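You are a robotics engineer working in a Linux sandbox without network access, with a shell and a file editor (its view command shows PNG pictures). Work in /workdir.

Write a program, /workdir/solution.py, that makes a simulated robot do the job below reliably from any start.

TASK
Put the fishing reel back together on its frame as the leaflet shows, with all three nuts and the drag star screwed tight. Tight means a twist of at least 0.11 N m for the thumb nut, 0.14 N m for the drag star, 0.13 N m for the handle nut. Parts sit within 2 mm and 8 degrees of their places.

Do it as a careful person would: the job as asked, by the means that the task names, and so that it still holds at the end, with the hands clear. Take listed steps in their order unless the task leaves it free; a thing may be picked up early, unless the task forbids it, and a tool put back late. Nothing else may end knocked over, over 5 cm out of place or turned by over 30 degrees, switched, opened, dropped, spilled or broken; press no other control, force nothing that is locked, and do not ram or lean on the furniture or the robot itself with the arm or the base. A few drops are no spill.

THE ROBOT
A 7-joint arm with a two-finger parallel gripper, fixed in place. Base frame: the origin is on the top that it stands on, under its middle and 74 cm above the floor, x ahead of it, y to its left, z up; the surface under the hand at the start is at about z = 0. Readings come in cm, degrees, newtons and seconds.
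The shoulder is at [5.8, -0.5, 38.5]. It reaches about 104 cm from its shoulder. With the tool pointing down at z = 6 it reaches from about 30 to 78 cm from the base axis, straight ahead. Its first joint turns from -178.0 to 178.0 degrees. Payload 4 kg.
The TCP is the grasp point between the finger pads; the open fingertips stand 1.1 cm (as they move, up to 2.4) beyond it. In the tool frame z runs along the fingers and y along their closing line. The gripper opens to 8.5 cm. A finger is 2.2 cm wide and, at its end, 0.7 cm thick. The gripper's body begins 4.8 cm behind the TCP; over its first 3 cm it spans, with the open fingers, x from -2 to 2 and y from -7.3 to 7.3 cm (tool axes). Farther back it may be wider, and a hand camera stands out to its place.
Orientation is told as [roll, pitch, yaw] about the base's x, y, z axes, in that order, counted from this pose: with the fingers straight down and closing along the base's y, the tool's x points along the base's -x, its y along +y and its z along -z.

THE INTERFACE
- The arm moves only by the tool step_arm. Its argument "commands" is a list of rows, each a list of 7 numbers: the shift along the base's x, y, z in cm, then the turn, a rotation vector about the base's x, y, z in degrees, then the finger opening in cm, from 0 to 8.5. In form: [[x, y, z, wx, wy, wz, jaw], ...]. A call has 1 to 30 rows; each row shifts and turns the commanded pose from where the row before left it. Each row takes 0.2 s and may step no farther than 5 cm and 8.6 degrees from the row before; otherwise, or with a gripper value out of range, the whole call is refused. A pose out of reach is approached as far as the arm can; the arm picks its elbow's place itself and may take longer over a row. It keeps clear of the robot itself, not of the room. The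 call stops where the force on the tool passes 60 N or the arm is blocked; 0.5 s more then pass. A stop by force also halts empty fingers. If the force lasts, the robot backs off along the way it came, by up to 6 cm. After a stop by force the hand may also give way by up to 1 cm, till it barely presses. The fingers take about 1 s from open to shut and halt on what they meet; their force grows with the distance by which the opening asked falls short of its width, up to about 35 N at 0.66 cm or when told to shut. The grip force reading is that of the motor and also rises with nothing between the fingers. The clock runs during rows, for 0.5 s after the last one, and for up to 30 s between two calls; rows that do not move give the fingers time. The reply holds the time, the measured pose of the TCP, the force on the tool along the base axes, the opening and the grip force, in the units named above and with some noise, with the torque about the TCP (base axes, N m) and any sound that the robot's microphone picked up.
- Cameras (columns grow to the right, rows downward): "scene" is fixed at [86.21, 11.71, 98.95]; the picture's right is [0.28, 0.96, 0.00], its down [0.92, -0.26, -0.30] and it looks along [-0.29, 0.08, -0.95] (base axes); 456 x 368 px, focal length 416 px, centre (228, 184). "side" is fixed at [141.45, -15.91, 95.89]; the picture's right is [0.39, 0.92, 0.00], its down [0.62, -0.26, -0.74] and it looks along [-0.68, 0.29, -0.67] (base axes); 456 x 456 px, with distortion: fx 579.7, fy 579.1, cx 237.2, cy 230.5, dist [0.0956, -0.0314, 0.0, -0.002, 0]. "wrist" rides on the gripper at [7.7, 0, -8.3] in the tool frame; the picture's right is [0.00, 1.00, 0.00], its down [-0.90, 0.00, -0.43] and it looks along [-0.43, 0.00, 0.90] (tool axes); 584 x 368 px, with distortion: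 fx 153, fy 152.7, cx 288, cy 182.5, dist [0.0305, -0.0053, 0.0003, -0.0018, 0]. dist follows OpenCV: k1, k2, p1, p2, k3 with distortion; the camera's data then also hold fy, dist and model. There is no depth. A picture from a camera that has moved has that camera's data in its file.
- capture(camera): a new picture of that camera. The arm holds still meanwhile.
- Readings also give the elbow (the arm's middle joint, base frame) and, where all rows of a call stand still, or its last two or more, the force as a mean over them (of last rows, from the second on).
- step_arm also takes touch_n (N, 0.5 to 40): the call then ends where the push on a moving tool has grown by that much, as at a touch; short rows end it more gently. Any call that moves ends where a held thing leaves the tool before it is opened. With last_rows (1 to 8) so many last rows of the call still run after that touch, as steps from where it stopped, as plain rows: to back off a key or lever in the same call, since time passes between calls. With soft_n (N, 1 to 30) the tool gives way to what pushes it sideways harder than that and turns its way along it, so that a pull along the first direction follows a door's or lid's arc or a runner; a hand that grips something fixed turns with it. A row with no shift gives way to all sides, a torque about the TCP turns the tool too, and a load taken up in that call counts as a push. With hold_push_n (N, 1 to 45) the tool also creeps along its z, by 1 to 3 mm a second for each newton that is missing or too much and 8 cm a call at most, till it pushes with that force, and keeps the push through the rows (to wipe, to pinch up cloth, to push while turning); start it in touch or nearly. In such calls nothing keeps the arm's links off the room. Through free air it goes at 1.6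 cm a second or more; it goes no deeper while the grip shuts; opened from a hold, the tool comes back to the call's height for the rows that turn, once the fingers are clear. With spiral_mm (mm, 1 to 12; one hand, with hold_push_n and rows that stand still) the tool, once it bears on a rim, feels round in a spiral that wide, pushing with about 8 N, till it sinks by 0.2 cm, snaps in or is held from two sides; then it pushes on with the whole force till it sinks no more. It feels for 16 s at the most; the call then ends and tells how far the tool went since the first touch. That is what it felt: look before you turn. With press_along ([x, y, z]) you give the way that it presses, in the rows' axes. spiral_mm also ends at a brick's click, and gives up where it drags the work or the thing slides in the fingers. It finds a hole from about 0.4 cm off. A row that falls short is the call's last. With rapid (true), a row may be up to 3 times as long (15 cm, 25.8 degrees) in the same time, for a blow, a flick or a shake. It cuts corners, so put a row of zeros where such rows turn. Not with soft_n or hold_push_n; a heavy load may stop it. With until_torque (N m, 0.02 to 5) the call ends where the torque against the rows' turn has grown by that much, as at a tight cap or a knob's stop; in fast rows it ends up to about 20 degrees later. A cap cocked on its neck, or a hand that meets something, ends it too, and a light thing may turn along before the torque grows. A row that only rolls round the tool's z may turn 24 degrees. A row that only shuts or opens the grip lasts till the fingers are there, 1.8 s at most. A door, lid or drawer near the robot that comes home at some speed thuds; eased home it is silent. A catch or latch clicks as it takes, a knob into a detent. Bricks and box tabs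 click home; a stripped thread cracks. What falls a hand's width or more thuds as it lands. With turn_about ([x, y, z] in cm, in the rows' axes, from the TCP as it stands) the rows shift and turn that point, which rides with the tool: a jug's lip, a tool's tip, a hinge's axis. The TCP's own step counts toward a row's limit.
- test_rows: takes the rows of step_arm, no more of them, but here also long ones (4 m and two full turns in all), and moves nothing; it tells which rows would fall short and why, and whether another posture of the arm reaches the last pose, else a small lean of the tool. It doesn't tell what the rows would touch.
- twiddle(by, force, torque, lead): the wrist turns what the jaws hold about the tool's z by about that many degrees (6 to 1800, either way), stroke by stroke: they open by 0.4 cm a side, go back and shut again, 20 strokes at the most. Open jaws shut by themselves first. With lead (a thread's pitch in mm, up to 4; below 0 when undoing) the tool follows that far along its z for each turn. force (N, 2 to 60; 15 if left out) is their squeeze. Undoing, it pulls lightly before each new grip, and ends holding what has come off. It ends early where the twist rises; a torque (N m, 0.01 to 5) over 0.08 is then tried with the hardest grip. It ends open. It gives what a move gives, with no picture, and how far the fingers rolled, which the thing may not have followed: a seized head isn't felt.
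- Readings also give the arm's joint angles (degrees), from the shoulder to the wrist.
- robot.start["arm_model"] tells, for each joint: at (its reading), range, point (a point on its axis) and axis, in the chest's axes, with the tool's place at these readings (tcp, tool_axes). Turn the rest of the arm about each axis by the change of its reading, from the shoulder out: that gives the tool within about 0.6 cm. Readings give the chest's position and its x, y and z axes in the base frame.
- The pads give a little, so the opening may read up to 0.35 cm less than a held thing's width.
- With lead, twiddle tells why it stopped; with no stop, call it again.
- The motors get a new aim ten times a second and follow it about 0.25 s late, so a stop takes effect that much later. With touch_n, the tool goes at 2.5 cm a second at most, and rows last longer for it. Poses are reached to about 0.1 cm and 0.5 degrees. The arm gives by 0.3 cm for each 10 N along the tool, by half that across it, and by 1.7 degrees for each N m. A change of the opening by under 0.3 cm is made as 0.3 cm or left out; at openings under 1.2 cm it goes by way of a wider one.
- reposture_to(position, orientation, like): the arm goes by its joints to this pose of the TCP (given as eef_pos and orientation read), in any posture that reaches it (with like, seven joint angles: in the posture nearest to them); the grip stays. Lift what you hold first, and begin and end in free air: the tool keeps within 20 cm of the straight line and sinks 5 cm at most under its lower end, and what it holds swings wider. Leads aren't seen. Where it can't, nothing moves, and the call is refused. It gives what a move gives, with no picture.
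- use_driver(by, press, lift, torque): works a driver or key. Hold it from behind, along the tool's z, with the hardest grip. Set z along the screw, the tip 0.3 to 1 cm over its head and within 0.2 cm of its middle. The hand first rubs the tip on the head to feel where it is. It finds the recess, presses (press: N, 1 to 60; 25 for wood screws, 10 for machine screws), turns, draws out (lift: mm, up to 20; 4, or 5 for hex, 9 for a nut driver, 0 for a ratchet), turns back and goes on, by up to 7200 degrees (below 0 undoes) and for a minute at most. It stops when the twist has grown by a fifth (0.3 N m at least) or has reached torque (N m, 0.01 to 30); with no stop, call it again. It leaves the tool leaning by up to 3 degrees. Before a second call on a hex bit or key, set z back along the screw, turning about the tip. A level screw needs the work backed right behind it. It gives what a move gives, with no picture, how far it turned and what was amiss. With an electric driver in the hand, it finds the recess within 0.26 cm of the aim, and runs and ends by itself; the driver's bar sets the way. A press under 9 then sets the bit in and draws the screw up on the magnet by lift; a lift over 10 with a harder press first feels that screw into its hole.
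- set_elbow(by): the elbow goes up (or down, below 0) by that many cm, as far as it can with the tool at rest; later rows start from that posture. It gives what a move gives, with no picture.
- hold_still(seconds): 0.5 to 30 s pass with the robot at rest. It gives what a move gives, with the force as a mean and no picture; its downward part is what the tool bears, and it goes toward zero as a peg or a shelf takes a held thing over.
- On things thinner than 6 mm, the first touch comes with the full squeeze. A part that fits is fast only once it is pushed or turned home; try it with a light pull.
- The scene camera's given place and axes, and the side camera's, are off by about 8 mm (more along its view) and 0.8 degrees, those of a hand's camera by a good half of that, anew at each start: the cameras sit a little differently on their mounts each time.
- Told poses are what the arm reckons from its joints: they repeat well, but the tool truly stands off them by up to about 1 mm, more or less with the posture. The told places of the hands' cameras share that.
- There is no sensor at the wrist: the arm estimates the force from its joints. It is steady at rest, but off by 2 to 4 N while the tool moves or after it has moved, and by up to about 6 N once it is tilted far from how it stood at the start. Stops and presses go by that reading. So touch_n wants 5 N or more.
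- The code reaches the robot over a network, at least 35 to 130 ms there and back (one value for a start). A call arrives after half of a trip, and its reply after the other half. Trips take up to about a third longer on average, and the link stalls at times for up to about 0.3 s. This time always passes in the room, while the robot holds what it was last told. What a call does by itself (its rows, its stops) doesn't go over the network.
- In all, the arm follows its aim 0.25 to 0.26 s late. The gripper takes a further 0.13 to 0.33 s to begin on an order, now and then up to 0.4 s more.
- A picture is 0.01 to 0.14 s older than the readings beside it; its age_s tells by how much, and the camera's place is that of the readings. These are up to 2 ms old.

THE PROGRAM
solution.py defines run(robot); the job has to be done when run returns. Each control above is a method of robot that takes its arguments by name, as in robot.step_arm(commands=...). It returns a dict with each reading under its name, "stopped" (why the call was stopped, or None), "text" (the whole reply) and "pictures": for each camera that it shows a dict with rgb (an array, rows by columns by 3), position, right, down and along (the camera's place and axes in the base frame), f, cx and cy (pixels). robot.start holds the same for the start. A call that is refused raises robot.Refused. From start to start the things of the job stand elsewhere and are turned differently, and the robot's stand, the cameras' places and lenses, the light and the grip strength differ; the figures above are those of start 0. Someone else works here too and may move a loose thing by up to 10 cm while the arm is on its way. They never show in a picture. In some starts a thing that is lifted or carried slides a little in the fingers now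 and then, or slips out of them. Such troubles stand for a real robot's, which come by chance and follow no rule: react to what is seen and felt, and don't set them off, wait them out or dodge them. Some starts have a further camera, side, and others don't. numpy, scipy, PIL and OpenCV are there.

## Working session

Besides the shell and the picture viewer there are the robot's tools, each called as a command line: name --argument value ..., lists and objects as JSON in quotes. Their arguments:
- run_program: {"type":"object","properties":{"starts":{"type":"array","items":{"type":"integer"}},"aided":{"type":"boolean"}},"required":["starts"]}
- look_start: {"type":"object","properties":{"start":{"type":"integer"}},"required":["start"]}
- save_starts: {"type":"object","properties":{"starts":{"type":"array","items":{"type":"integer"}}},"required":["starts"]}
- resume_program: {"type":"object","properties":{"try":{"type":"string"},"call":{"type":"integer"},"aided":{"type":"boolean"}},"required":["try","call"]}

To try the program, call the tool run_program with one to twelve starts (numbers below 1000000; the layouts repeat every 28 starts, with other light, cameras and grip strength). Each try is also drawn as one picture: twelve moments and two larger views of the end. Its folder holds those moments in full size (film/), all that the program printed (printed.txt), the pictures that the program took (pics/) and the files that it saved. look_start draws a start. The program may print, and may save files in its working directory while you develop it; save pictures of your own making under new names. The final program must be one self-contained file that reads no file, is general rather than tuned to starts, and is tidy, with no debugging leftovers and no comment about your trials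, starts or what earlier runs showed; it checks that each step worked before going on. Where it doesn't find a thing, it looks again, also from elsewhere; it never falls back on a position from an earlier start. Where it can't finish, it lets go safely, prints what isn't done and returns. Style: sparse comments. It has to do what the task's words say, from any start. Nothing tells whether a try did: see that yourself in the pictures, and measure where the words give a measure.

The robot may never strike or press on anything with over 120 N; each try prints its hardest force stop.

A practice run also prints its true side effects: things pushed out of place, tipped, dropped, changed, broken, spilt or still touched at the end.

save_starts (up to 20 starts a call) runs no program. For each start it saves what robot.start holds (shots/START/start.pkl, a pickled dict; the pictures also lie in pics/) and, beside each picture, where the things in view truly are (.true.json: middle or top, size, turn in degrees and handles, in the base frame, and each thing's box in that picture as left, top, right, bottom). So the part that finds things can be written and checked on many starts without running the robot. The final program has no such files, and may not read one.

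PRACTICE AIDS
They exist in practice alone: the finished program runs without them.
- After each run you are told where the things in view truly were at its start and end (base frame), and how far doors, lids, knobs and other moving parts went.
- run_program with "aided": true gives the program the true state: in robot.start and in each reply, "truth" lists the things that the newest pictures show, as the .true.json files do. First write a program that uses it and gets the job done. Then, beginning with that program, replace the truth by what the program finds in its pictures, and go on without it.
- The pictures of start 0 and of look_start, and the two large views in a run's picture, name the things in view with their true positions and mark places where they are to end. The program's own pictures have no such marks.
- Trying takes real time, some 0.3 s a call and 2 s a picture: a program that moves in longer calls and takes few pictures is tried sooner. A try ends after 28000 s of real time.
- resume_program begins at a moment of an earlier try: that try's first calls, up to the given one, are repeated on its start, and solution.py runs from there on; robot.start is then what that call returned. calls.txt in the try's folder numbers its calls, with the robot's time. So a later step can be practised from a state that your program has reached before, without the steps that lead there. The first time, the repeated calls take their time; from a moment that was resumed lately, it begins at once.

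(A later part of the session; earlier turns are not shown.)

View /workdir/pics/m.png

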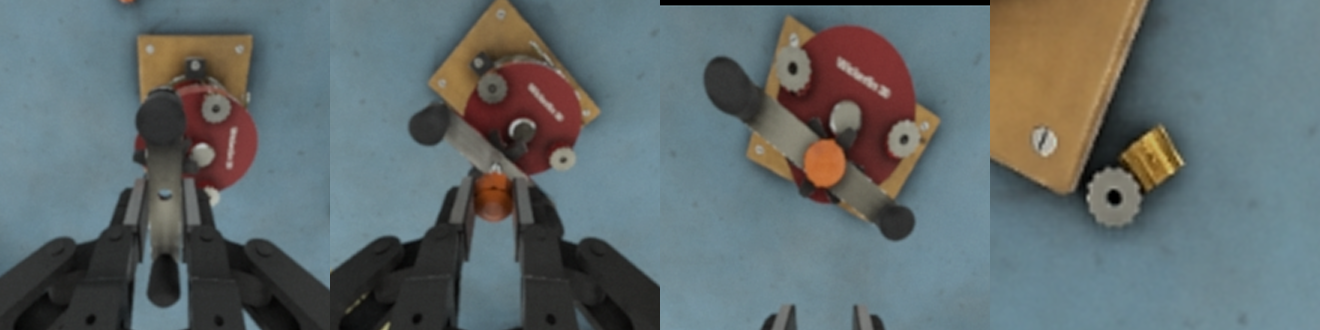

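```bash
cd /workdir; ls; ls src dev runs | head -120; wc -l src/*.py
```

```text
__pycache__
dev
pics
runs
shots
solution.py
src
start0
dev:
__pycache__
ba1.py
build.sh
devtail.py
ed.py
exp_asm.py
frames.pkl
g1.py
g2.py
layouts.pkl
leaf.py
leans.pkl
load.py
m19.npy
m_data.py
m_drop.py
m_ease.py
m_main.py
m_settle.py
p1.py
p2.py
p3.py
p4.py
p5.py
p6.py
reproj.pkl
show.sh
slides.pkl
src_v1
src_v2
src_v3
stat1.py
t_any.py
t_any2.py
t_back.py
t_bias.py
t_chain.py
t_crop.py
t_dims.py
t_drops.py
t_egg.py
t_fallen.py
t_hand.py
t_lean0.py
t_lean1.py
t_lp.py
t_lying.py
t_nut.py
t_odd.py
t_peak.py
t_plan.py
t_plate.py
t_plate2.py
t_reproj.py
t_res.py
t_search.py
t_shaft.py
t_show.py
t_slide.py
t_slide2.py
t_slips.py
t_tr.py
t_truth.py
t_yaw.py
t_yaw2.py
v.py
vis.py
xlib.py
yaw2.pkl

runs:
004_start25
005_start13
005_start19
006_start19
007_start19
008_start19
009_start19
010_start19
011_start19
012_start0
012_start11
012_start16
012_start2
012_start22
012_start24
012_start26
012_start27
012_start3
012_start4
012_start7
012_start9
013_start1
013_start10
013_start12
013_start13
013_start14
013_start15
013_start17
013_start19
013_start26
013_start5
013_start6
013_start8
014_start1
014_start11
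014_start12
014_start18
014_start19
014_start20
014_start21
014_start23
014_start25
014_start3
014_start7
014_start8
015_start0
015_start1
015_start10
  132 src/a_base.py
  212 src/b_parts.py
  264 src/c_arm.py
  118 src/d_view.py
  162 src/e_fit.py
  285 src/f_search.py
  226 src/g_bench.py
  316 src/h_job.py
 1715 total
```

```bash
cd /workdir; cat src/a_base.py src/b_parts.py src/c_arm.py
```

```text
"""Reassembles the fishing reel. Lengths are in cm and angles in degrees; poses are 4x4 matrices."""
import itertools
import re
from contextlib import suppress
from copy import copy
from dataclasses import dataclass, replace

import cv2
import numpy as np
from scipy.ndimage import gaussian_filter
from scipy.optimize import least_squares
from scipy.spatial import KDTree
from scipy.spatial.transform import Rotation

UP = np.array([0., 0., 1.])
TOOL_DOWN = np.diag([-1., 1., -1.])


class Trouble(Exception):
    """A step did not work out, and may be tried again."""


class Slip(Trouble):
    """What the hand held has left it."""


class Impasse(Exception):
    """The job cannot be finished."""


# ---------------------------------------------------------------- geometry

def spin(vector):
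    return cv2.Rodrigues(np.radians(np.asarray(vector, float)))[0]


def spin_of(axes):
    return Rotation.from_matrix(axes).as_rotvec(degrees=True)


def rz(angle):
    return spin([0, 0, angle])


def ry(angle):
    return spin([0, angle, 0])


def wrap(angle, period=360):
    return (angle + period / 2) % period - period / 2


def turn_between(a, b):
    return np.linalg.norm(spin_of(a[:3, :3] @ b[:3, :3].T))


def heading(vector):
    return np.degrees(np.arctan2(vector[1], vector[0]))


def pose(place=(0, 0, 0), axes=np.eye(3)):
    result = np.eye(4)
    result[:3, :3], result[:3, 3] = axes, place
    return result


def flat(x, y, yaw=0., z=0.):
    return pose((x, y, z), rz(yaw))


def shifted(where, by):
    return pose(by) @ where


def raised(where, by):
    return shifted(where, by * UP)


def apply(where, points):
    return np.asarray(points, float) @ where[:3, :3].T + where[:3, 3]


def inverse(where):
    return pose(-where[:3, 3] @ where[:3, :3], where[:3, :3].T)


def apart(a, b):
    return np.linalg.norm(a[:2, 3] - b[:2, 3])


def distance(a, b):
    return np.linalg.norm(a[:3, 3] - b[:3, 3])


def upright(where):
    return where[2, 2] > .998


def lean_of(where):
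    return np.degrees(np.arccos(np.clip(where[2, 2], -1, 1)))


def slant(tool):
    """How far the fingers are from pointing straight down."""
    return 180 - lean_of(tool)


def pointing(side, tilt=0.):
    """Tool axes with the camera toward the heading side and the fingers swung that way by tilt."""
    return rz(side + 180) @ ry(tilt) @ TOOL_DOWN


def bounds(points):
    return np.array([points.min(0), points.max(0)])


def circle(radius, x=0., y=0., corners=24):
    angles = np.linspace(0, 2 * np.pi, corners, endpoint=False)
    return np.c_[x + radius * np.cos(angles), y + radius * np.sin(angles)]


def rectangle(length, width, x=0., y=0.):
    return np.array([[1, 1], [-1, 1], [-1, -1], [1, -1]]) * [length / 2, width / 2] + [x, y]


def hull(*outlines):
    return cv2.convexHull(np.vstack(outlines).astype('f4'))[:, 0].astype(float)


def level(outline, z):
    return np.c_[outline, np.full(len(outline), z)]

# ---------------------------------------------------------------- the things

# Colours are given as multiples of the table's colour.
TABLE = (1., 1., 1.)
PALE = (1.6, 1.3, 1.19)
STEEL = (1.33, 1.07, .94)
CHROME = (.95, .79, .69)
DARK = (.53, .43, .39)
BLACK = (.38, .32, .3)
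HOLE = (.33, .29, .26)
BRASS = (1.5, .97, .42)
WOOD = (1.45, .92, .53)
RED = (1.1, .39, .35)
ORANGE = (1.9, .82, .42)
LINE = (1.25, 1.1, .33)
PAPER = (1.75, 1.4, 1.17)
METALS = STEEL, CHROME, BRASS


@dataclass
class Solid:
    """A convex prism; a hole is a solid of which only the ends show."""
    outline: np.ndarray
    bottom: float
    top: float
    colour: tuple
    hole: bool = False

    @property
    def ends(self):
        return np.vstack([level(self.outline, self.bottom), level(self.outline, self.top)])


def rod(radius, bottom, top, colour, x=0., y=0.):
    return Solid(circle(radius, x, y), bottom, top, colour)


def bore(radius, bottom, top, x=0., y=0.):
    return Solid(circle(radius, x, y, 16), bottom, top, HOLE, True)


TILTS = 0, -8, 8, -16, 16, -24, 24, -30, 30, -38, 38, -45, 45, -52, 52, -60, 60, -75, 75, -90, 90


def fingertip(opening):
    """How far the fingertips stand beyond the TCP."""
    return np.sqrt(5.75 ** 2 - (opening / 2 - .55) ** 2) - 3.3


@dataclass
class Grip:
    """Where the fingertips go in the part's axes, the headings that the hand may have there, how far it may tilt,
    and whether it comes from the part's underside."""
    place: tuple
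    width: float
    sides: tuple = range(0, 360, 15)
    steepest: float = 90.
    under: bool = False

    def holds(self):
        """Poses of the tool in the part's axes, each with its cost."""
        flip, shifts = spin((180 * self.under, 0, 0)), (0, -.35, .35, -.7, .7)[:5 if 1 < self.width < 4 else 3]
        for side, tilt, shift in itertools.product(self.sides, TILTS, shifts):
            if abs(tilt) <= self.steepest:
                axes, ahead = flip @ pointing(side, tilt), rz(side)[:, 0]
                beyond = shift + np.sign(tilt) * np.interp(abs(tilt), (0, 33, 45, 90), (-1.1, 0, 0, .6))
                tcp = self.place + flip @ ahead * beyond + axes @ (1.1 * np.sign(tilt), 0, -fingertip(self.width))
                yield pose(tcp, axes), abs(tilt), bool(tilt) + 3 * abs(shift) + .8 * abs(self.place @ ahead)


class EndGrip(Grip):
    """A grip on the two ends of a part that lies on its side."""

    def holds(self):
        for side, half in itertools.product(self.sides, (0, 180)):
            axes = rz(side) @ spin((90, 0, 0)) @ rz(half)
            yield pose(self.place + axes[:, 2] * (.6 - fingertip(self.width)), axes), 0, 3


@dataclass(eq=False)
class Kind:
    """A shape with the height of the face that shows from above. The first grip is the one to fit it with;
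    symmetry is the turn after which it looks the same, and leans are the other ways in which it may rest."""
    name: str
    solids: list
    face: float
    grips: tuple = ()
    symmetry: int = 0
    leans: tuple = ()

    def __post_init__(self):
        self.cloud = np.vstack([surface_points(s) for s in self.solids if not s.hole])
        self.radius = np.hypot(self.cloud[:, 0], self.cloud[:, 1]).max()
        self.colours = list(dict.fromkeys(s.colour for s in self.solids))
        self.palette = np.array([TABLE] + [np.multiply(c, light) for c in self.colours for light in (1, .75)])
        self.ends = np.vstack([s.ends for s in self.solids])
        self.topples = heading((self.cloud[:, 2].mean(), self.solids[0].outline[:, 1].max()))

    def middle(self, standing):
        return np.r_[bounds(self.ends).mean(0)[:2], self.face if standing else self.cloud[:, 2].mean()]

    def centre(self, where):
        return apply(where, self.middle(False))

    def yaws(self, lean, step):
        return range(0, 360 if lean % 180 else self.symmetry or 1, step)

    def grounded(self, axes):
        """The pose with these axes in which it touches the ground and has its middle over the origin."""
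        return pose(-np.r_[(axes @ self.middle(axes[2, 2] > .7))[:2], (self.ends @ axes[2]).min()], axes)

    def resting(self, lean):
        return self.grounded(spin((lean, 0, 0)))


def surface_points(solid):
    closed = np.vstack([solid.outline, solid.outline[:1]])
    run = np.r_[0, np.cumsum(np.linalg.norm(np.diff(closed, axis=0), axis=1))]
    spacing = .5 if run[-1] < 60 else 1.2
    stations = np.linspace(0, run[-1], max(8, int(run[-1] / spacing)), endpoint=False)
    rim = np.c_[np.interp(stations, run, closed[:, 0]), np.interp(stations, run, closed[:, 1])]
    heights = np.linspace(solid.bottom, solid.top, 2 + int((solid.top - solid.bottom) / (3 * spacing)))
    inner = (rim[::2] + rim.mean(0)) / 2
    return np.vstack([level(rim, z) for z in heights] + [level(inner, solid.top)])


STUDS = [(-3.55, .62), (3.55, .62)]
SHAFT = (0., -2.7)
SCREWS = [(x, y, 2.05) for x in (-6.8, 6.8) for y in (-4.5, 4.5)]
EGG = hull(circle(4.4, corners=48), circle(2.45, *SHAFT, corners=32))
LOBES = [hull(circle(.85, *at * .4, corners=12), circle(.36, *at * 1.92, corners=12)) for at in circle(1, corners=6)]

FRAME = Kind('frame', [
    Solid(rectangle(16, 11.4), 0, 2, WOOD), *[rod(.42, 2, 2.05, STEEL, x, y) for x, y, _ in SCREWS],
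    rod(4.5, 2, 2.6, CHROME), rod(4.05, 2.6, 2.61, RED), rod(1.15, 2.6, 3.2, BRASS), bore(.45, 2.6, 3.2),
    *[Solid(rectangle(1.7, 2, x), 2, 3.4, BLACK) for x in (-5.3, 5.3)],
    *[rod(.42, 3.4, 3.5, STEEL, x) for x in (-5.43, 5.43)],
    Solid(rectangle(2.5, .5, 0, 3.75), 4.4, 6.6, STEEL), Solid(rectangle(6.5, .4, 0, 4.65), 4.8, 6.2, STEEL),
    *[rod(.3, 2.6, 8.4, CHROME, x, y) for x, y in [(-1.25, 3.5), (1.25, 3.5), (-2.1, -3.05), (2.1, -3.05)]],
    *[rod(.4, 2.6, 8.4, CHROME, *at) for at in STUDS], *[rod(.22, 8.4, 13, STEEL, *at) for at in STUDS]],
    2.2, symmetry=180)
SPOOL = Kind('line spool', [
    rod(.4, 0, .9, CHROME), rod(2.87, .9, 1.1, STEEL), rod(2.6, 1.1, 5.5, LINE), rod(2.87, 5.5, 5.7, STEEL),
    rod(.4, 5.7, 8.1, CHROME)], 5.7, [Grip((0, 0, 6.15), .78)], leans=(19, 90))
PLATE = Kind('bridge plate', [
    Solid(EGG, 0, .5, PALE), bore(.42, 0, .5), *[bore(.28, 0, .5, *at) for at in STUDS],
    rod(.4, .5, 4.7, CHROME, *SHAFT), rod(.3, 4.7, 7.3, CHROME, *SHAFT)], .5,
    [Grip((*SHAFT, 1.2), .8), EndGrip((0, 3.4, .25), .5, (-15, 0, 15))], 360, (108,))
PINION = Kind('pinion', [rod(.8, 0, 1.4, BRASS), bore(.42, 0, 1.4)], 1.4,
              [Grip((0, 0, .1), 1.52), EndGrip((0, 0, .7), 1.4)], leans=(90,))
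GEAR = Kind('main gear', [rod(1.8, 0, 1, BRASS), bore(.42, 0, 1)], 1., [Grip((0, 0, .1), 3.45)], leans=(90,))
WASHER = Kind('drag washer', [rod(1.4, 0, .3, DARK), bore(.42, 0, .3)], .3, [Grip((0, 0, -.25), 2.8)])
SLEEVE = Kind('drag sleeve', [rod(1.4, 0, .3, CHROME), rod(.65, .3, 2.8, STEEL), bore(.42, 0, 2.8)],
              .3, [Grip((0, 0, .7), 1.29), EndGrip((0, 0, 1.4), 2.8)], leans=(107,))
COVER = Kind('side cover', [
    Solid(EGG, 0, 2.3, RED), bore(.75, 0, 2.3, *SHAFT), *[bore(.28, 0, 2.3, *at) for at in STUDS],
    rod(.93, 2.3, 3.6, STEEL)], 2.3, [Grip((0, 0, 2.55), 1.8)], 360)
THUMB_NUT = Kind('thumb nut', [rod(.45, 0, .4, STEEL), rod(.9, .4, 1.5, STEEL), bore(.24, 0, 1.5)], 1.5,
                 [Grip((0, 0, .1), 1.74), Grip((0, 0, 1.45), 1.74, under=True), EndGrip((0, 0, .75), 1.5)],
                 leans=(48, 90, 180))
STAR = Kind('drag star', [rod(1.3, 0, .8, DARK), *[Solid(lobe, 0, .8, DARK) for lobe in LOBES], bore(.38, 0, .8)], .8,
            [Grip((0, 0, .05), 4.18, range(0, 360, 60), 0), Grip((0, 0, .05), 4.5, range(30, 360, 60))], 60, (90,))
HANDLE = Kind('paddle handle', [
    Solid(hull(circle(.88, -4.75), circle(.88, 4.75)), 0, .45, STEEL), bore(.33, 0, .45),
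    *[rod(.9, .45, 3, BLACK, x) for x in (-4.75, 4.75)]], .8,
    [Grip((0, 0, 0), 1.78, (0, 180)), Grip((-4.75, 0, .7), 1.8), Grip((4.75, 0, .7), 1.8)], 180, (90,))
HANDLE_NUT = Kind('handle nut', [rod(1.03, 0, 1.48, ORANGE), rod(.55, 1.48, 1.8, ORANGE), bore(.3, 0, 1)], 1.48,
                  [Grip((0, 0, .1), 2.07), Grip((0, 0, 1.45), 2.07, under=True), EndGrip((0, 0, .9), 1.8)],
                  leans=(90, 140, 180))
BLOCK = Kind('spool block', [Solid(rectangle(7, 7), 0, 1.4, WOOD), bore(.5, 0, 1.4)], 1.4, symmetry=90)
PEG = Kind('washer peg', [Solid(rectangle(4, 4), 0, .8, WOOD), rod(.8, .8, 1.5, WOOD), rod(.35, 1.5, 2.1, WOOD)],
           .8, symmetry=90)
PEGGED = Kind('washer on its peg', PEG.solids + [rod(1.4, 1.5, 1.8, DARK)], .8, symmetry=90)
BLOCKED = Kind('spool in its block', BLOCK.solids[:1] + [replace(s, bottom=s.bottom + .5, top=s.top + .5)
                                                         for s in SPOOL.solids[1:]], 6.2, symmetry=90)
STACKS = {PEGGED: {PEG: 0, WASHER: 1.5}, BLOCKED: {BLOCK: 0, SPOOL: .5}}
SCREW = Kind('screw head', [rod(.42, -.05, 0, STEEL)], 0.)
BUSHING = Kind('bushing', [rod(1.15, -.6, 0, BRASS), bore(.45, -.6, 0)], 0.)
MARKS = [(SCREW, at) for at in SCREWS] + [(SCREW, (x, 0, 3.5)) for x in (-5.43, 5.43)] + [(BUSHING, (0, 0, 3.2))]


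def sheet_points(across, up):
    """Points of the leaflet's sloping sheet, in its own axes."""
    across, up = np.broadcast_arrays(across, up)
    return np.stack([across, up * .47 - 9.65, up * .883], -1).reshape(-1, 3)


LEAFLET = Kind('leaflet', [Solid(rectangle(42, 19.3 - .73 * z, 0, .165 * z), z, z + 1.5, PAPER)
                           for z in np.arange(0, 26, 1.5)], 26.5)


@dataclass
class Seat:
    """A part's place in the frame's axes, the heights of its foot where it first meets a rod and where it
    comes to rest unturned, and for a nut the twist that is tight in N m and the pitch in mm."""
    kind: Kind
    place: tuple
    entry: float
    rest: float = None
    tight: float = 0.
    lead: float = 0.

    def __post_init__(self):
        self.rest = self.rest or self.place[2]


SEATS = [
    Seat(SPOOL, (0, 0, 2.5), 13), Seat(PLATE, (0, 0, 8.4), 13), Seat(PINION, (0, 0, 8.9), 13),
    Seat(GEAR, (*SHAFT, 8.9), 15.7), Seat(WASHER, (*SHAFT, 9.9), 15.7), Seat(SLEEVE, (*SHAFT, 10.2), 15.7),
    Seat(COVER, (0, 0, 8.9), 15.7), *[Seat(THUMB_NUT, (*stud, 11.3), 13, 11.8, .11, .8) for stud in STUDS],
    Seat(STAR, (*SHAFT, 13), 15.7, 13.4, .14, 1.25), Seat(HANDLE, (*SHAFT, 13.9), 15.7),
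    Seat(HANDLE_NUT, (*SHAFT, 14.4), 15.7, 15, .13, 1)]
# ---------------------------------------------------------------- the arm

CAMERA = np.array([7.7, 0., -8.3])
TOUCH = 8.
HIGHEST_SWING = 78      # beyond this turn of the first joint the upper arm nears the stand's pole
STAND = Kind('stand', [Solid(rectangle(21, 34.5, 1.5, 4.75), 7, 10, DARK), rod(11, 0, 7, DARK),
                       rod(4.8, 10, 30, DARK, 6), rod(3.2, 10, 70, DARK, -5.5, 17.5)], 10.)
STAND.cloud = np.vstack([STAND.cloud, *itertools.product(np.arange(-3, 12, 1.5), np.arange(-12, 22, 1.5), (7, 10))])


def hand_boxes(opening):
    """The hand as boxes in tool axes, each a low and a high corner; the two pads come first."""
    tip, half = fingertip(opening), opening / 2
    pad = np.array([(-1.1, half, tip - 3.75), (1.1, half + .75, tip)])
    link = np.array([(-1.8, half + .1, tip - 7.2), (1.8, half + 3.2, tip - 3.7)])
    return np.array([
        pad, np.sort(pad * [1, -1, 1], 0), link, np.sort(link * [1, -1, 1], 0),
        [(-2, -7.3, -9), (2, 7.3, -4.8)], [(-4.4, -4.4, -31), (4.4, 4.4, -7.8)],
        [(-6.2, -2.2, -12), (10, 2.2, -7.4)], [(0, -4.8, -17), (8.5, 4.8, -12)]])


def corners(box):
    return np.array(list(itertools.product(*np.transpose(box))))


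def segment_gap(points, a, b):
    share = np.clip((points - a) @ (b - a) / np.dot(b - a, b - a), 0, 1)
    return np.linalg.norm(points - a - share[:, None] * (b - a), axis=1).min()


@dataclass
class Load:
    """What the hand holds: its pose in the tool's axes as reckoned and as first seen, its box, its width,
    and how far it could slide down without leaving the fingers."""
    held: np.ndarray
    seen: np.ndarray
    box: np.ndarray
    width: float
    slack: float


def box_gap(boxes, where, points):
    local = (points - where[:3, 3]) @ where[:3, :3]
    local = local[(abs(local[:, :2]) < 16).all(1) & (local[:, 2] < 16), None]
    outside = np.maximum(boxes[:, 0] - local, local - boxes[:, 1])
    return (np.linalg.norm(np.maximum(outside, 0), axis=2) + np.minimum(outside.max(2), 0)).min(initial=9.)


def lowest(boxes, where):
    return where[2, 3] + np.minimum(boxes[:, 0] * where[2, :3], boxes[:, 1] * where[2, :3]).sum(1).min()


class Arm:
    def __init__(self, robot):
        self.robot = robot
        model = robot.start['arm_model']
        points = np.array(model['point']) + robot.start['chest position']
        tcp = np.array(model['tcp']) + robot.start['chest position']
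        self.shoulder = np.r_[points[0, :2], points[1, 2]]
        self.links = np.linalg.norm(np.diff([points[1], points[3], points[5], tcp], axis=0), axis=1)
        self.limits = np.array(model['range'], float) + [4, -4]
        self.obstacles = STAND.cloud
        self.floor = 0.
        self.load = None
        self.note(robot.start)
        self.aim, self.jaw = self.tool, min(self.width, 8.5)

    def note(self, reply):
        self.reply = reply
        axes = Rotation.from_euler('xyz', reply['orientation'], degrees=True).as_matrix() @ TOOL_DOWN
        self.tool = pose(reply['eef_pos'], axes)
        self.joints = np.array(reply['joint angles'], float)
        self.width = reply['gripper_width']
        if self.load and (abs(self.width - self.load.width) > .6 or 'left the tool' in (reply['stopped'] or '')):
            self.load, self.aim = None, self.tool
            raise Slip('it slipped out of the fingers')
        return reply

    def bearing(self, place):
        return heading(place[:2] - self.shoulder[:2])

    def reach(self, place):
        return np.linalg.norm(place[:2] - self.shoulder[:2])

    def skeleton(self, joints):
        """The elbow, the wrist and the tool's pose at these joint angles."""
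        upper = rz(joints[0]) @ ry(joints[1])
        fore = upper @ rz(-joints[2]) @ ry(joints[3])
        axes = fore @ rz(-joints[4]) @ ry(joints[5]) @ rz(180 - joints[6])
        elbow = self.shoulder + self.links[0] * upper[:, 2]
        wrist = elbow + self.links[1] * fore[:, 2]
        return elbow, wrist, pose(wrist + self.links[2] * axes[:, 2], axes)

    def solve(self, goal, strict=True):
        """Joint angles for a tool pose, the elbow as high as the pole allows; None if out of reach."""
        upper_arm, forearm, hand = self.links
        span = goal[:3, 3] - hand * goal[:3, 2] - self.shoulder
        length = np.linalg.norm(span)
        if not 26 < length < upper_arm + forearm - .7:
            return None
        along = span / length
        above = UP - along[2] * along
        above /= np.linalg.norm(above)
        lean = np.arccos((upper_arm ** 2 + length ** 2 - forearm ** 2) / (2 * upper_arm * length))
        for swivel in range(0, 75, 4):
            arm = np.cos(lean) * along + np.sin(lean) * spin(along * swivel) @ above
            first = heading(span) + wrap(heading(arm) - heading(span), 180)
            if first <= HIGHEST_SWING:
                break
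        second = np.degrees(np.arctan2(arm @ rz(first)[:, 0], arm[2]))
        upper = rz(first) @ ry(second)
        fore = (span - upper_arm * arm) @ upper / forearm
        third, fourth = -heading(fore), np.degrees(np.arccos(np.clip(fore[2], -1, 1)))
        rest = (upper @ rz(-third) @ ry(fourth)).T @ goal[:3, :3]
        fifth = -wrap(heading(rest[:, 2]), 180)
        rest = rz(fifth) @ rest
        sixth = np.degrees(np.arctan2(rest[0, 2], rest[2, 2]))
        seventh = wrap(180 - heading((ry(-sixth) @ rest)[:, 0]))
        joints = np.array([first, second, third, fourth, fifth, sixth, seventh])
        fits = (joints > self.limits[:, 0]).all() and (joints < self.limits[:, 1]).all()
        fits = fits and first <= HIGHEST_SWING and (abs(sixth) > 10 or abs(fifth) < 20)
        return joints if fits or not strict else None

    def clearance(self, tool, opening=None, load=None, obstacles=None, elbow=None, sag=False):
        """The least gap between the table or the obstacles and the hand, what it holds and the forearm."""
        boxes = hand_boxes(self.jaw if opening is None else opening)
        points = self.obstacles if obstacles is None else obstacles
        gaps = [box_gap(boxes, tool, points), lowest(boxes[2:], tool)]
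        if self.floor:
            gaps.append(lowest(boxes, tool) - self.floor)
        if load:
            for where in (tool @ load.held, raised(tool @ load.held, -sag * load.slack)):
                gaps += [box_gap(load.box[None], where, points), lowest(load.box[None], where)]
        if elbow is not None:
            wrist = tool[:3, 3] - self.links[2] * tool[:3, 2]
            gaps += [segment_gap(points, wrist, elbow) - 6, wrist[2] - 6]
        return min(gaps)

    def free(self, tool, margin, strict=True, **hand):
        joints = self.solve(tool, strict)
        return joints is not None and self.clearance(tool, elbow=self.skeleton(joints)[0], **hand) >= margin

    def rows(self, start, goal, pace):
        shift, turn = goal[:3, 3] - start[:3, 3], spin_of(goal[:3, :3] @ start[:3, :3].T)
        count = max(1, int(np.ceil(max(np.linalg.norm(shift) / pace, np.linalg.norm(turn) / 8))))
        return [[*map(float, np.r_[shift, turn] / count), float(self.jaw)] for _ in range(count)]

    def send(self, rows, goal, **options):
        """Runs the rows and tells whether they came to their end."""
        for first in range(0, len(rows), 30):
            if self.note(self.robot.step_arm(commands=rows[first:first + 30], **options))['stopped']:
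                self.aim = self.tool
                return False
        self.aim = goal
        return True

    def move(self, goal, pace=4., **options):
        if not self.send(self.rows(self.aim, goal, pace), goal, **options) and distance(self.tool, goal) > 1:
            raise Trouble('the arm was stopped on its way')

    def touch(self, goal, pace):
        """Moves toward the goal till the hand, or what it holds, meets something."""
        self.send(self.rows(self.aim, goal, pace), goal, touch_n=TOUCH)

    def settle(self, goal, pace=2.):
        """Moves to the goal and takes out what the readings still differ by."""
        self.move(goal, pace)
        for _ in range(3):
            rise = goal[2, 3] - self.tool[2, 3]
            if apart(goal, self.tool) < .03 and abs(rise) < .06 and turn_between(goal, self.tool) < .35:
                break
            self.aim = self.tool
            self.move(goal)

    def grip(self, opening):
        self.jaw = float(np.clip(opening, 0, 8.5))
        self.note(self.robot.step_arm(commands=[[0, 0, 0, 0, 0, 0, self.jaw]]))
        return self.width

    def feel_round(self, width):
        """Presses down and feels round for a hole."""
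        self.note(self.robot.step_arm(commands=[[0, 0, 0, 0, 0, 0, self.jaw]] * 3, hold_push_n=10, spiral_mm=width,
                                      press_along=[0, 0, -1]))
        self.aim = self.tool

    def wiggle(self):
        """Circles and rocks the tool a little while it presses down."""
        phase = np.linspace(0, 4 * np.pi, 29)
        swell = np.minimum(1, np.minimum(phase, phase[::-1]) / 2.5)[:, None]
        waves = np.cos(phase[:, None] * (1, 1, 0, 1.5, 1.5, 1.5) - np.radians((0, 90, 0, 0, 90, 90)))
        steps = np.diff(swell * waves * (.25, .25, 0, 1.7, 1.7, 1.2), axis=0).tolist()
        self.note(self.robot.step_arm(commands=[step + [self.jaw] for step in steps], hold_push_n=7,
                                      press_along=[0, 0, -1]))
        self.aim = self.tool

    def twiddle(self, by, torque, lead):
        """Turns a nut; tells how far the fingers rolled and the twist at which they stopped."""
        reply = self.note(self.robot.twiddle(by=by, torque=torque, lead=lead))
        self.aim, self.jaw, stop = self.tool, self.width, reply['stopped'] or ''
        slipping = re.search(r'about ([\d.]+) N m', stop)
        return float(reply['fingers rolled']), float(slipping[1]) if slipping else torque * ('torque asked' in stop)

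    def sweep(self, start, end):
        count = int(abs(end - start).max() / 3) + 2
        return [self.skeleton(start + share * (end - start)) for share in np.linspace(0, 1, count)]

    def exits(self, tool, joints, hand):
        """Poses above or behind this one that it reaches unhindered in a straight line, with their joint angles."""
        found, margin = [(0, tool, joints)], min(self.clearance(tool, **hand) - .3, .5)
        ways = [UP] if slant(tool) < 8 else [UP, -tool[:3, 2], rz(heading(-tool[:3, 2])) @ (.97, 0, .24)]
        for way in ways:
            for length in range(1, 33):
                spot = shifted(tool, way * length)
                if not self.free(spot, margin, strict=False, **hand):
                    break
                if length % 3 == 0:
                    found.append((length, spot, joints + wrap(self.solve(spot, False) - joints)))
        return [f for f in found if self.clearance(f[1], sag=True, **hand) >= 1.5]

    def route(self, goal, hand):
        """How far and where to go straight out, and the postures to swing through from there."""
        ways = itertools.product(self.exits(self.aim, self.joints, hand), self.exits(goal, self.solve(goal), hand))
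        ways = sorted(ways, key=lambda pair: pair[0][0] + 2 * pair[1][0])
        for detour in (False, True):
            for (length, out, start), (_, into, end) in ways:
                legs = [(into, end)]
                if detour:
                    bearing = (self.bearing(out[:3, 3]) + self.bearing(into[:3, 3])) / 2
                    via = pose(self.shoulder + rz(bearing) @ (45, 0, 0), pointing(bearing))
                    legs.insert(0, (via, self.solve(via)))
                postures = [start] + [joints for _, joints in legs]
                if all(self.clearance(tool, elbow=elbow, sag=True, **hand) >= 1.5
                       for a, b in zip(postures, postures[1:]) for elbow, _, tool in self.sweep(a, b)):
                    return length, out, legs
        raise Trouble('no clear way for the arm')

    def swing(self, goal, joints):
        """Goes by the joints to a posture."""
        angles = Rotation.from_matrix(goal[:3, :3] @ TOOL_DOWN).as_euler('xyz', degrees=True)
        try:
            self.note(self.robot.reposture_to(position=goal[:3, 3].tolist(), orientation=angles.tolist(),
                                              like=joints.tolist()))
            self.aim = self.tool if self.reply['stopped'] else goal
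        except self.robot.Refused:
            path = [self.aim] + [tool for _, _, tool in self.sweep(self.joints, joints)[2:-1:2]]
            self.send([row for a, b in zip(path, path[1:] + [goal]) for row in self.rows(a, b, 4.5)], goal)
            if abs(self.joints[2] - joints[2]) > 20:
                self.note(self.robot.set_elbow(by=20))
        if distance(self.tool, goal) > 1:
            self.move(raised(self.tool, 3), 1.)
            raise Trouble('the arm fell short of its goal')

    def travel(self, goal):
        """Goes through free air to a pose, round what is known to be in the way."""
        for _ in range(4):
            length, out, legs = self.route(goal, dict(opening=min(self.width, 8.5), load=self.load))
            if not length:
                break
            self.move(out)
        for spot, joints in legs:
            self.swing(spot, joints)
        if not np.allclose(goal, self.aim):
            self.move(goal, **dict(touch_n=TOUCH) if self.load else {})
```

```bash
cd /workdir; cat src/h_job.py
```

```text
# ---------------------------------------------------------------- the job

STEEPEST = 30       # a part taken with the hand tilted more than this is set down and taken anew
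HOVER = 1.2
PLAY = .45
SHIFTS = (0, 0, 0), (.12, 0, .7), (-.06, .1, -.7), (-.06, -.1, 0)


@dataclass
class Grasp:
    """The tool's pose in the part's axes, and whether the part may go to its seat so."""
    hold: np.ndarray
    width: float
    opening: float
    direct: bool


def back(tool, by):
    return tool @ pose((0, 0, -by))


def crowding(room):
    return 6 * max(0, 1 - room) ** 2


def holds(thing, grip):
    """The grip's poses of the tool that suit the way in which the thing lies, each with its cost."""
    tip, footing = fingertip(grip.width), thing.footing
    tips = corners([(-1.1, -grip.width / 2, tip), (1.1, grip.width / 2, tip)])
    for hold, tilt, cost in grip.holds():
        tool = thing.pose @ hold
        sunk = max(0, footing - .05 - apply(tool, tips)[:, 2].min())
        if slant(tool) < 61 and abs(tool[2, 1]) < .35 and sunk < .75:
            yield shifted(hold, thing.pose[2, :3] * sunk), cost + max(tilt, slant(tool)) / 10 + 3 * sunk + 10 * abs(tool[2, 1])


def stances(kind, hold):
    """The poses over the origin in which the hand can let go of what it holds so, with their costs, the best first:
    upright, or so nearly that it rights itself, else on its side."""
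    boxes, options = hand_boxes(2.), []
    for axes in [np.eye(3)] + [pointing(0, tilt) @ hold[:3, :3].T for tilt in TILTS]:
        rest = kind.grounded(axes)
        tool, lean = rest @ hold, lean_of(rest)
        if slant(tool) < 61 and abs(tool[2, 1]) < .1 and lowest(boxes[2:], tool) > .3 and lowest(boxes[:2], tool) > -.45:
            lying = 4 + min(abs(lean - other) for other in (0, *kind.leans) if other < 110) / 20
            options.append((2 * lean / kind.topples if lean < kind.topples / 2 else lying, rest))
    return sorted(options, key=lambda option: option[0])


class Job(Bench):
    def grasps(self, thing):
        """The ways to take hold of a thing, the best first."""
        kind, options, bearing = thing.kind, [], self.arm.bearing(thing.middle)
        for grip in kind.grips:
            for hold, cost in holds(thing, grip):
                tool, direct = thing.pose @ hold, grip is kind.grips[0] and slant(hold) < STEEPEST + 1
                cost += abs(wrap(heading(tool[:3, 0]) - bearing)) / 180 + 5 * (not direct) + 4 * (grip is not kind.grips[0])
                cost += 4 * (slant(hold) > 61) + 3 * sum(turn_between(tool, miss) < 25 for miss in thing.misses)
                options += [(cost + extra, Grasp(hold, grip.width, grip.width + 2 * gap, direct and not thing.askew))
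                            for gap, extra in ((.55, 0), (.3, 1))]
        others, good = self.obstacles(thing), []
        nearby = others[np.linalg.norm(others - thing.middle, axis=1) < 40]
        for cost, grasp in sorted(options, key=lambda option: option[0]):
            if len(good) > 11 and cost > sorted(good)[11][0] or good and cost > min(good)[0] + 3:
                break
            path = [back(thing.pose @ grasp.hold, by) for by in (0, 1.5, 3, 4.5)]
            if all(self.arm.free(tool, .12, opening=grasp.opening, obstacles=nearby) for tool in path[::3]):
                room = min(self.arm.clearance(tool, grasp.opening, obstacles=nearby) for tool in path)
                rests = stances(kind, grasp.hold)
                if room > .12 and rests and self.arm.clearance(path[0], grasp.opening, obstacles=thing.cloud) > .05:
                    good.append((cost + crowding(room) + rests[0][0], len(good), grasp))
        return [grasp for *_, grasp in sorted(good)]

    def placing(self, thing, hold, goals, lift, margin):
        """The best of these poses of the thing for the hand that brings it down from that much higher."""
        others, opening, options = self.obstacles(thing), thing.kind.grips[0].width + .8, []
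        for goal in goals:
            path = [raised(goal, by) @ hold for by in np.linspace(.3, lift, 4)]
            if all(self.arm.free(tool, margin, opening=opening, obstacles=others) for tool in path):
                room = min(self.arm.clearance(tool, opening, obstacles=others) for tool in path)
                roll = self.arm.solve(path[0])[6]
                along = abs(goal[:3, 2] @ rz(self.arm.bearing(goal[:3, 3]))[:, 0])      # best laid across the arm
                options.append((crowding(room) + abs(roll - self.arm.joints[6]) / 900 + (abs(roll) > 165) + along, goal))
        return min(options, key=lambda option: option[0])[1] if options else None

    def seating(self, thing, seat, hold, margin):
        """The pose in which the thing comes to rest on its seat, turned so as to suit the hand."""
        yaws = range(0, 360, seat.kind.symmetry if seat.kind.symmetry > 90 else 15)
        goals = [self.frame @ flat(*seat.place[:2], yaw, seat.rest) for yaw in yaws]
        return self.placing(thing, hold, goals, seat.entry + HOVER - seat.rest, margin)

    def sighting(self, thing, held, moves=None):
        """The pose in the tool's axes at which a picture shows the thing in the hand."""
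        view = self.picture()
        tag('hand', thing.kind.name, self.arm.tool @ held)
        where = fit([view], thing.kind, self.arm.tool @ held, moves, (1.5, 1.2, 1) + (BLUR,) * 4)
        return inverse(self.arm.tool) @ where

    def close_on(self, thing, grasp):
        """Comes in from behind the grasp and grips the thing."""
        tool = thing.pose @ grasp.hold
        self.arm.settle(back(tool, 4))
        self.arm.touch(tool, 1.)
        if distance(self.arm.tool, tool) > .35 or abs(self.arm.grip(0) - grasp.width) > .45:
            self.arm.grip(grasp.opening)
            self.arm.move(back(self.arm.aim, 4), 1.)
            raise Trouble(f'the grip missed the {thing.kind.name}')
        held = inverse(self.arm.tool) @ thing.pose
        seen = self.sighting(thing, held)
        log('gripped', thing.kind.name, self.arm.width, displacement(thing.kind, held, seen))
        pushed = displacement(thing.kind, held, seen) > .3
        slack = max(0, thing.cloud[:, 2].max() - lowest(hand_boxes(self.arm.width)[:2], self.arm.tool))
        self.arm.load = Load(seen if pushed else held, seen, bounds(thing.kind.cloud), self.arm.width, slack)
        thing.pose, thing.askew, thing.misses, thing.duds = None, False, (), ()

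    def take(self, thing, seat):
        """Picks the thing up, and tells whether it can go to its seat as it is held."""
        above = self.locate(thing)
        grasps = self.grasps(thing)
        if not grasps:
            thing.misses += (thing.pose,)
            raise Trouble(f'there is no way to take hold of the {thing.kind.name}')
        grasp = next((g for g in grasps if g.direct and self.seating(thing, seat, g.hold, -.05) is not None), None)
        direct, grasp = grasp is not None, grasp or grasps[0]
        log('grasp', thing.kind.name, 'direct', direct, 'tilt', slant(grasp.hold), slant(thing.pose @ grasp.hold), 'opening', grasp.opening, 'of', len(grasps), 'r', self.arm.reach(thing.middle))
        thing.misses += (thing.pose @ grasp.hold,)
        self.arm.grip(grasp.opening)
        self.travel(back(thing.pose @ grasp.hold, 4.5))
        expected, view = thing.pose, self.picture()
        tag('pre', thing.kind.name, thing.pose)
        if not self.confirm(thing, [view, above]) or apart(thing.pose, expected) > .3:
            raise Trouble(f'the {thing.kind.name} has moved')
        self.close_on(thing, grasp)
        self.arm.move(raised(self.arm.aim, 1.2), .6)
        return direct

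    def release(self, thing, where, opening):
        self.arm.load, thing.pose = None, where
        self.arm.grip(opening)
        self.arm.move(raised(self.arm.aim, 1.), 1.)

    def above(self, goal):
        """How far the thing in the hand is above this pose."""
        return (self.arm.tool @ self.arm.load.held)[2, 3] - goal[2, 3]

    def lower(self, goal):
        self.arm.touch(raised(self.arm.aim, -self.above(goal) - .4), .4)

    def set_down(self, thing):
        """Stands the thing, or else lays it, on a free spot of the table that the hand reaches well."""
        hold, here, others = inverse(self.arm.load.held), self.arm.tool[:3, 3], self.obstacles()
        spots = [spot for spot in self.spots if -50 < self.arm.bearing(spot) < 70
                 and np.linalg.norm((others - spot)[:, :2], axis=1).min() > thing.kind.radius + 4]
        spots.sort(key=lambda spot: np.linalg.norm(spot - here) + 3 * max(0, abs(self.arm.reach(spot) - 48) - 8))
        for (_, rest), spot in itertools.product(stances(thing.kind, hold)[:4], spots[:40:2]):
            goal = self.placing(thing, hold, [flat(*spot[:2], yaw) @ rest for yaw in range(0, 360, 15)],
                                2 + self.arm.load.slack, .05)
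            if goal is not None:
                log('STAGE', thing.kind.name, spot, goal[2, 2])
                self.travel(raised(goal, 2 + self.arm.load.slack) @ hold)
                self.lower(goal)
                if lean_of(goal) < thing.kind.topples:
                    goal = flat(*spot[:2], heading(goal[:3, 0])) @ thing.kind.resting(0)
                thing.doubt = TIPPED
                return self.release(thing, goal, self.arm.width + 1.1)
        raise Impasse(f'there is no free spot on the table for the {thing.kind.name}')

    def sag(self, thing):
        """How far the thing has slid down in the fingers since it was taken."""
        load, tool = self.arm.load, self.arm.tool
        moves = [(*UP, 0, 0, 0), (*tool[:3, 1], 0, 0, 0)] + TURN * bool(thing.kind.symmetry)
        seen = self.sighting(thing, load.seen, moves)
        log('slide', thing.kind.name, displacement(thing.kind, seen, load.seen), tool[2, :3] @ (seen - load.seen)[:3, 3], self.arm.width - load.width)
        return tool[2, :3] @ (load.seen - seen)[:3, 3]

    def ease(self, goal):
        """Works the cover's bearing onto the end of the spool's shaft."""
        for _ in range(3):
            self.arm.wiggle()
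            log('eased', self.above(goal))
            if self.above(goal) < 0:
                break

    def push_home(self, thing, goal):
        """Lowers the thing to its place, feeling for the hole where it catches, and lets go of it there."""
        start, play = self.arm.aim @ self.arm.load.held, PLAY + max(0, -thing.kind.grips[0].place[2])
        for shift in SHIFTS[:1] if thing.kind is PLATE else SHIFTS:       # a miss tilts the plate in the grip
            hover = start @ flat(*shift) @ inverse(self.arm.load.held)
            self.arm.settle(hover)
            self.lower(goal)
            log('foot', thing.kind.name, self.above(goal))
            if self.above(goal) > play:
                self.arm.feel_round(4)
                self.lower(goal)
                log('SPIRAL', thing.kind.name, self.above(goal), apart(self.arm.tool, hover))
            if self.above(goal) <= play and apart(self.arm.tool, hover) < .55:
                if thing.kind is COVER:
                    self.ease(goal)
                return self.release(thing, goal, self.arm.width + .85)
            self.arm.move(raised(self.arm.aim, hover[2, 3] - self.arm.aim[2, 3]), 1.)
        raise Trouble(f'the {thing.kind.name} did not go on')

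    def insert(self, thing, seat):
        """Brings the thing in the hand to where it rests on its seat."""
        load = self.arm.load
        goal = self.seating(thing, seat, inverse(load.held), -.3)
        if goal is None:
            raise Trouble(f'the hand cannot bring the {thing.kind.name} to its seat')
        hover = raised(goal, seat.entry + HOVER - seat.rest) @ inverse(load.held)
        try:
            self.travel(hover)
            sag = self.sag(thing)
            if (sag > .25 or abs(self.arm.width - load.width) > .15) and thing.retaken < 2:
                thing.retaken += 1
                raise Trouble(f'the {thing.kind.name} slid in the fingers')
            if sag > .15:
                load.held = shifted(load.held, self.arm.tool[2, :3] * -sag)
            self.push_home(thing, goal)
        except Slip:
            if apart(self.arm.tool, hover) > 4 or not self.catch(thing, seat, goal, load):
                raise
        thing.fitted = True

    def catch(self, thing, seat, goal, load):
        """Tells whether a part that fell over its seat went onto it, and pushes it home if it hangs on the way."""
        here, grasp = self.arm.tool[:3, 3], Grasp(inverse(load.held), load.width, load.width + 1.1, True)
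        self.arm.grip(grasp.opening)
        options = [[Thing(thing.kind, raised(goal, by))] for by in np.arange(0, seat.entry - seat.rest + .3, .5)]
        found = likeliest(self.inspect(goal[:3, 3]), self.reel(), [[]] + options)
        thing.pose, thing.last_seen = found[0].pose if found else None, here
        if found and distance(thing.pose, goal) > .1:
            self.travel(back(thing.pose @ grasp.hold, 4.5))
            self.close_on(thing, grasp)
            self.push_home(thing, goal)
        return bool(found)

    def tighten(self, thing, seat):
        """Screws a nut down from where it rests till the twist rises."""
        grip, depth = thing.kind.grips[0], seat.rest - seat.place[2]
        needed, height = 3600 * depth / seat.lead, .55 * (thing.kind.face - .6) + fingertip(grip.width)
        tools = [thing.pose @ pose(UP * height, pointing(side)) for side in grip.sides]
        tools = [tool for tool in tools if (joints := self.arm.solve(tool)) is not None and abs(joints[6]) < 160]
        tool = min(tools, key=lambda tool: turn_between(tool, self.arm.tool))
        self.arm.grip(grip.width + 1)
        self.arm.move(raised(self.arm.aim, 3))
        self.travel(raised(tool, 4.5))
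        self.arm.settle(raised(tool, 2.5))
        self.arm.touch(tool, 1.)
        for _ in range(8):
            self.arm.settle(pose(thing.pose[:3, 3] + UP * height, pointing(heading(self.arm.tool[:3, 0]))))
            turned, twist = self.arm.twiddle(720, 1.6 * seat.tight, seat.lead)
            thing.turned += turned
            thing.pose[2, 3] = seat.rest - depth * min(1, thing.turned / needed)
            log('twiddled', seat.kind.name, self.arm.tool[2, 3] - height, thing.turned, twist)
            if twist > 1.1 * seat.tight and thing.turned > .7 * needed:
                return self.arm.move(raised(self.arm.aim, 4), 1.)
        raise Impasse(f'the {thing.kind.name} did not screw tight')

    def complete(self, thing, seat):
        """Fits one part, starting over when a step fails."""
        reason = f'the {thing.kind.name} could not be held so as to fit it'
        for _ in range(12):
            try:
                if self.arm.load:
                    self.set_down(thing)
                if not thing.fitted and self.take(thing, seat):
                    self.insert(thing, seat)
                if thing.fitted:
                    return self.tighten(thing, seat) if seat.tight else None
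            except Slip:
                log('SLIP', thing.kind.name, self.arm.tool[:3, 3])
                self.lose(thing, self.arm.tool[:3, 3])
                thing.doubt = FALLEN
            except (Trouble, self.robot.Refused) as trouble:
                log('TROUBLE', trouble)
                thing.doubt, reason = FALLEN if len(thing.misses) > 1 else max(thing.doubt, TIPPED), trouble
                if len(thing.misses) == 4 and thing.pose is not None:
                    thing.duds += (thing.pose,)
                    self.lose(thing, thing.middle)
        raise Impasse(reason)

    def check_handle(self):
        handle = next(thing for thing in self.things if thing.kind is HANDLE)
        views = self.inspect(handle.pose[:3, 3])
        guesses = [fit(views[:1], HANDLE, handle.pose @ flat(0, 0, turn), TURN) for turn in range(-90, 90, 15)]
        where = ranked(views, [view.clear for view in views], HANDLE, guesses)[0]
        log('HANDLE', turn_between(where, handle.pose))
        if abs(wrap(heading(where[:3, 0]) - heading(self.frame[:3, 0]), 180)) > 8:
            raise Impasse('the handle does not lie along the frame')

    def withdraw(self, thing):
        """Sets down what the hand may still hold and takes the hand clear."""
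        for _ in range(3):
            with suppress(Trouble, Impasse, self.robot.Refused):
                if self.arm.load:
                    self.set_down(thing)
        self.arm.load = None
        with suppress(Trouble, self.robot.Refused):
            self.arm.grip(self.arm.width + 1)
            self.arm.move(raised(self.arm.aim, np.clip(30 - self.arm.aim[2, 3], 0, 10)), 2.)


def run(robot):
    job, thing, done = Job(robot), None, 0
    try:
        job.prepare()
        for thing, seat in zip(job.things, SEATS):
            job.complete(thing, seat)
            done += 1
            log('DONE', seat.kind.name)
        job.check_handle()
        print('The reel is assembled, with its nuts and the drag star tight.')
    except (Trouble, Impasse, robot.Refused) as reason:
        print(f'Stopped: {reason}. Not done: {", ".join(seat.kind.name for seat in SEATS[done:]) or "the handle"}.')
    job.withdraw(thing)
```

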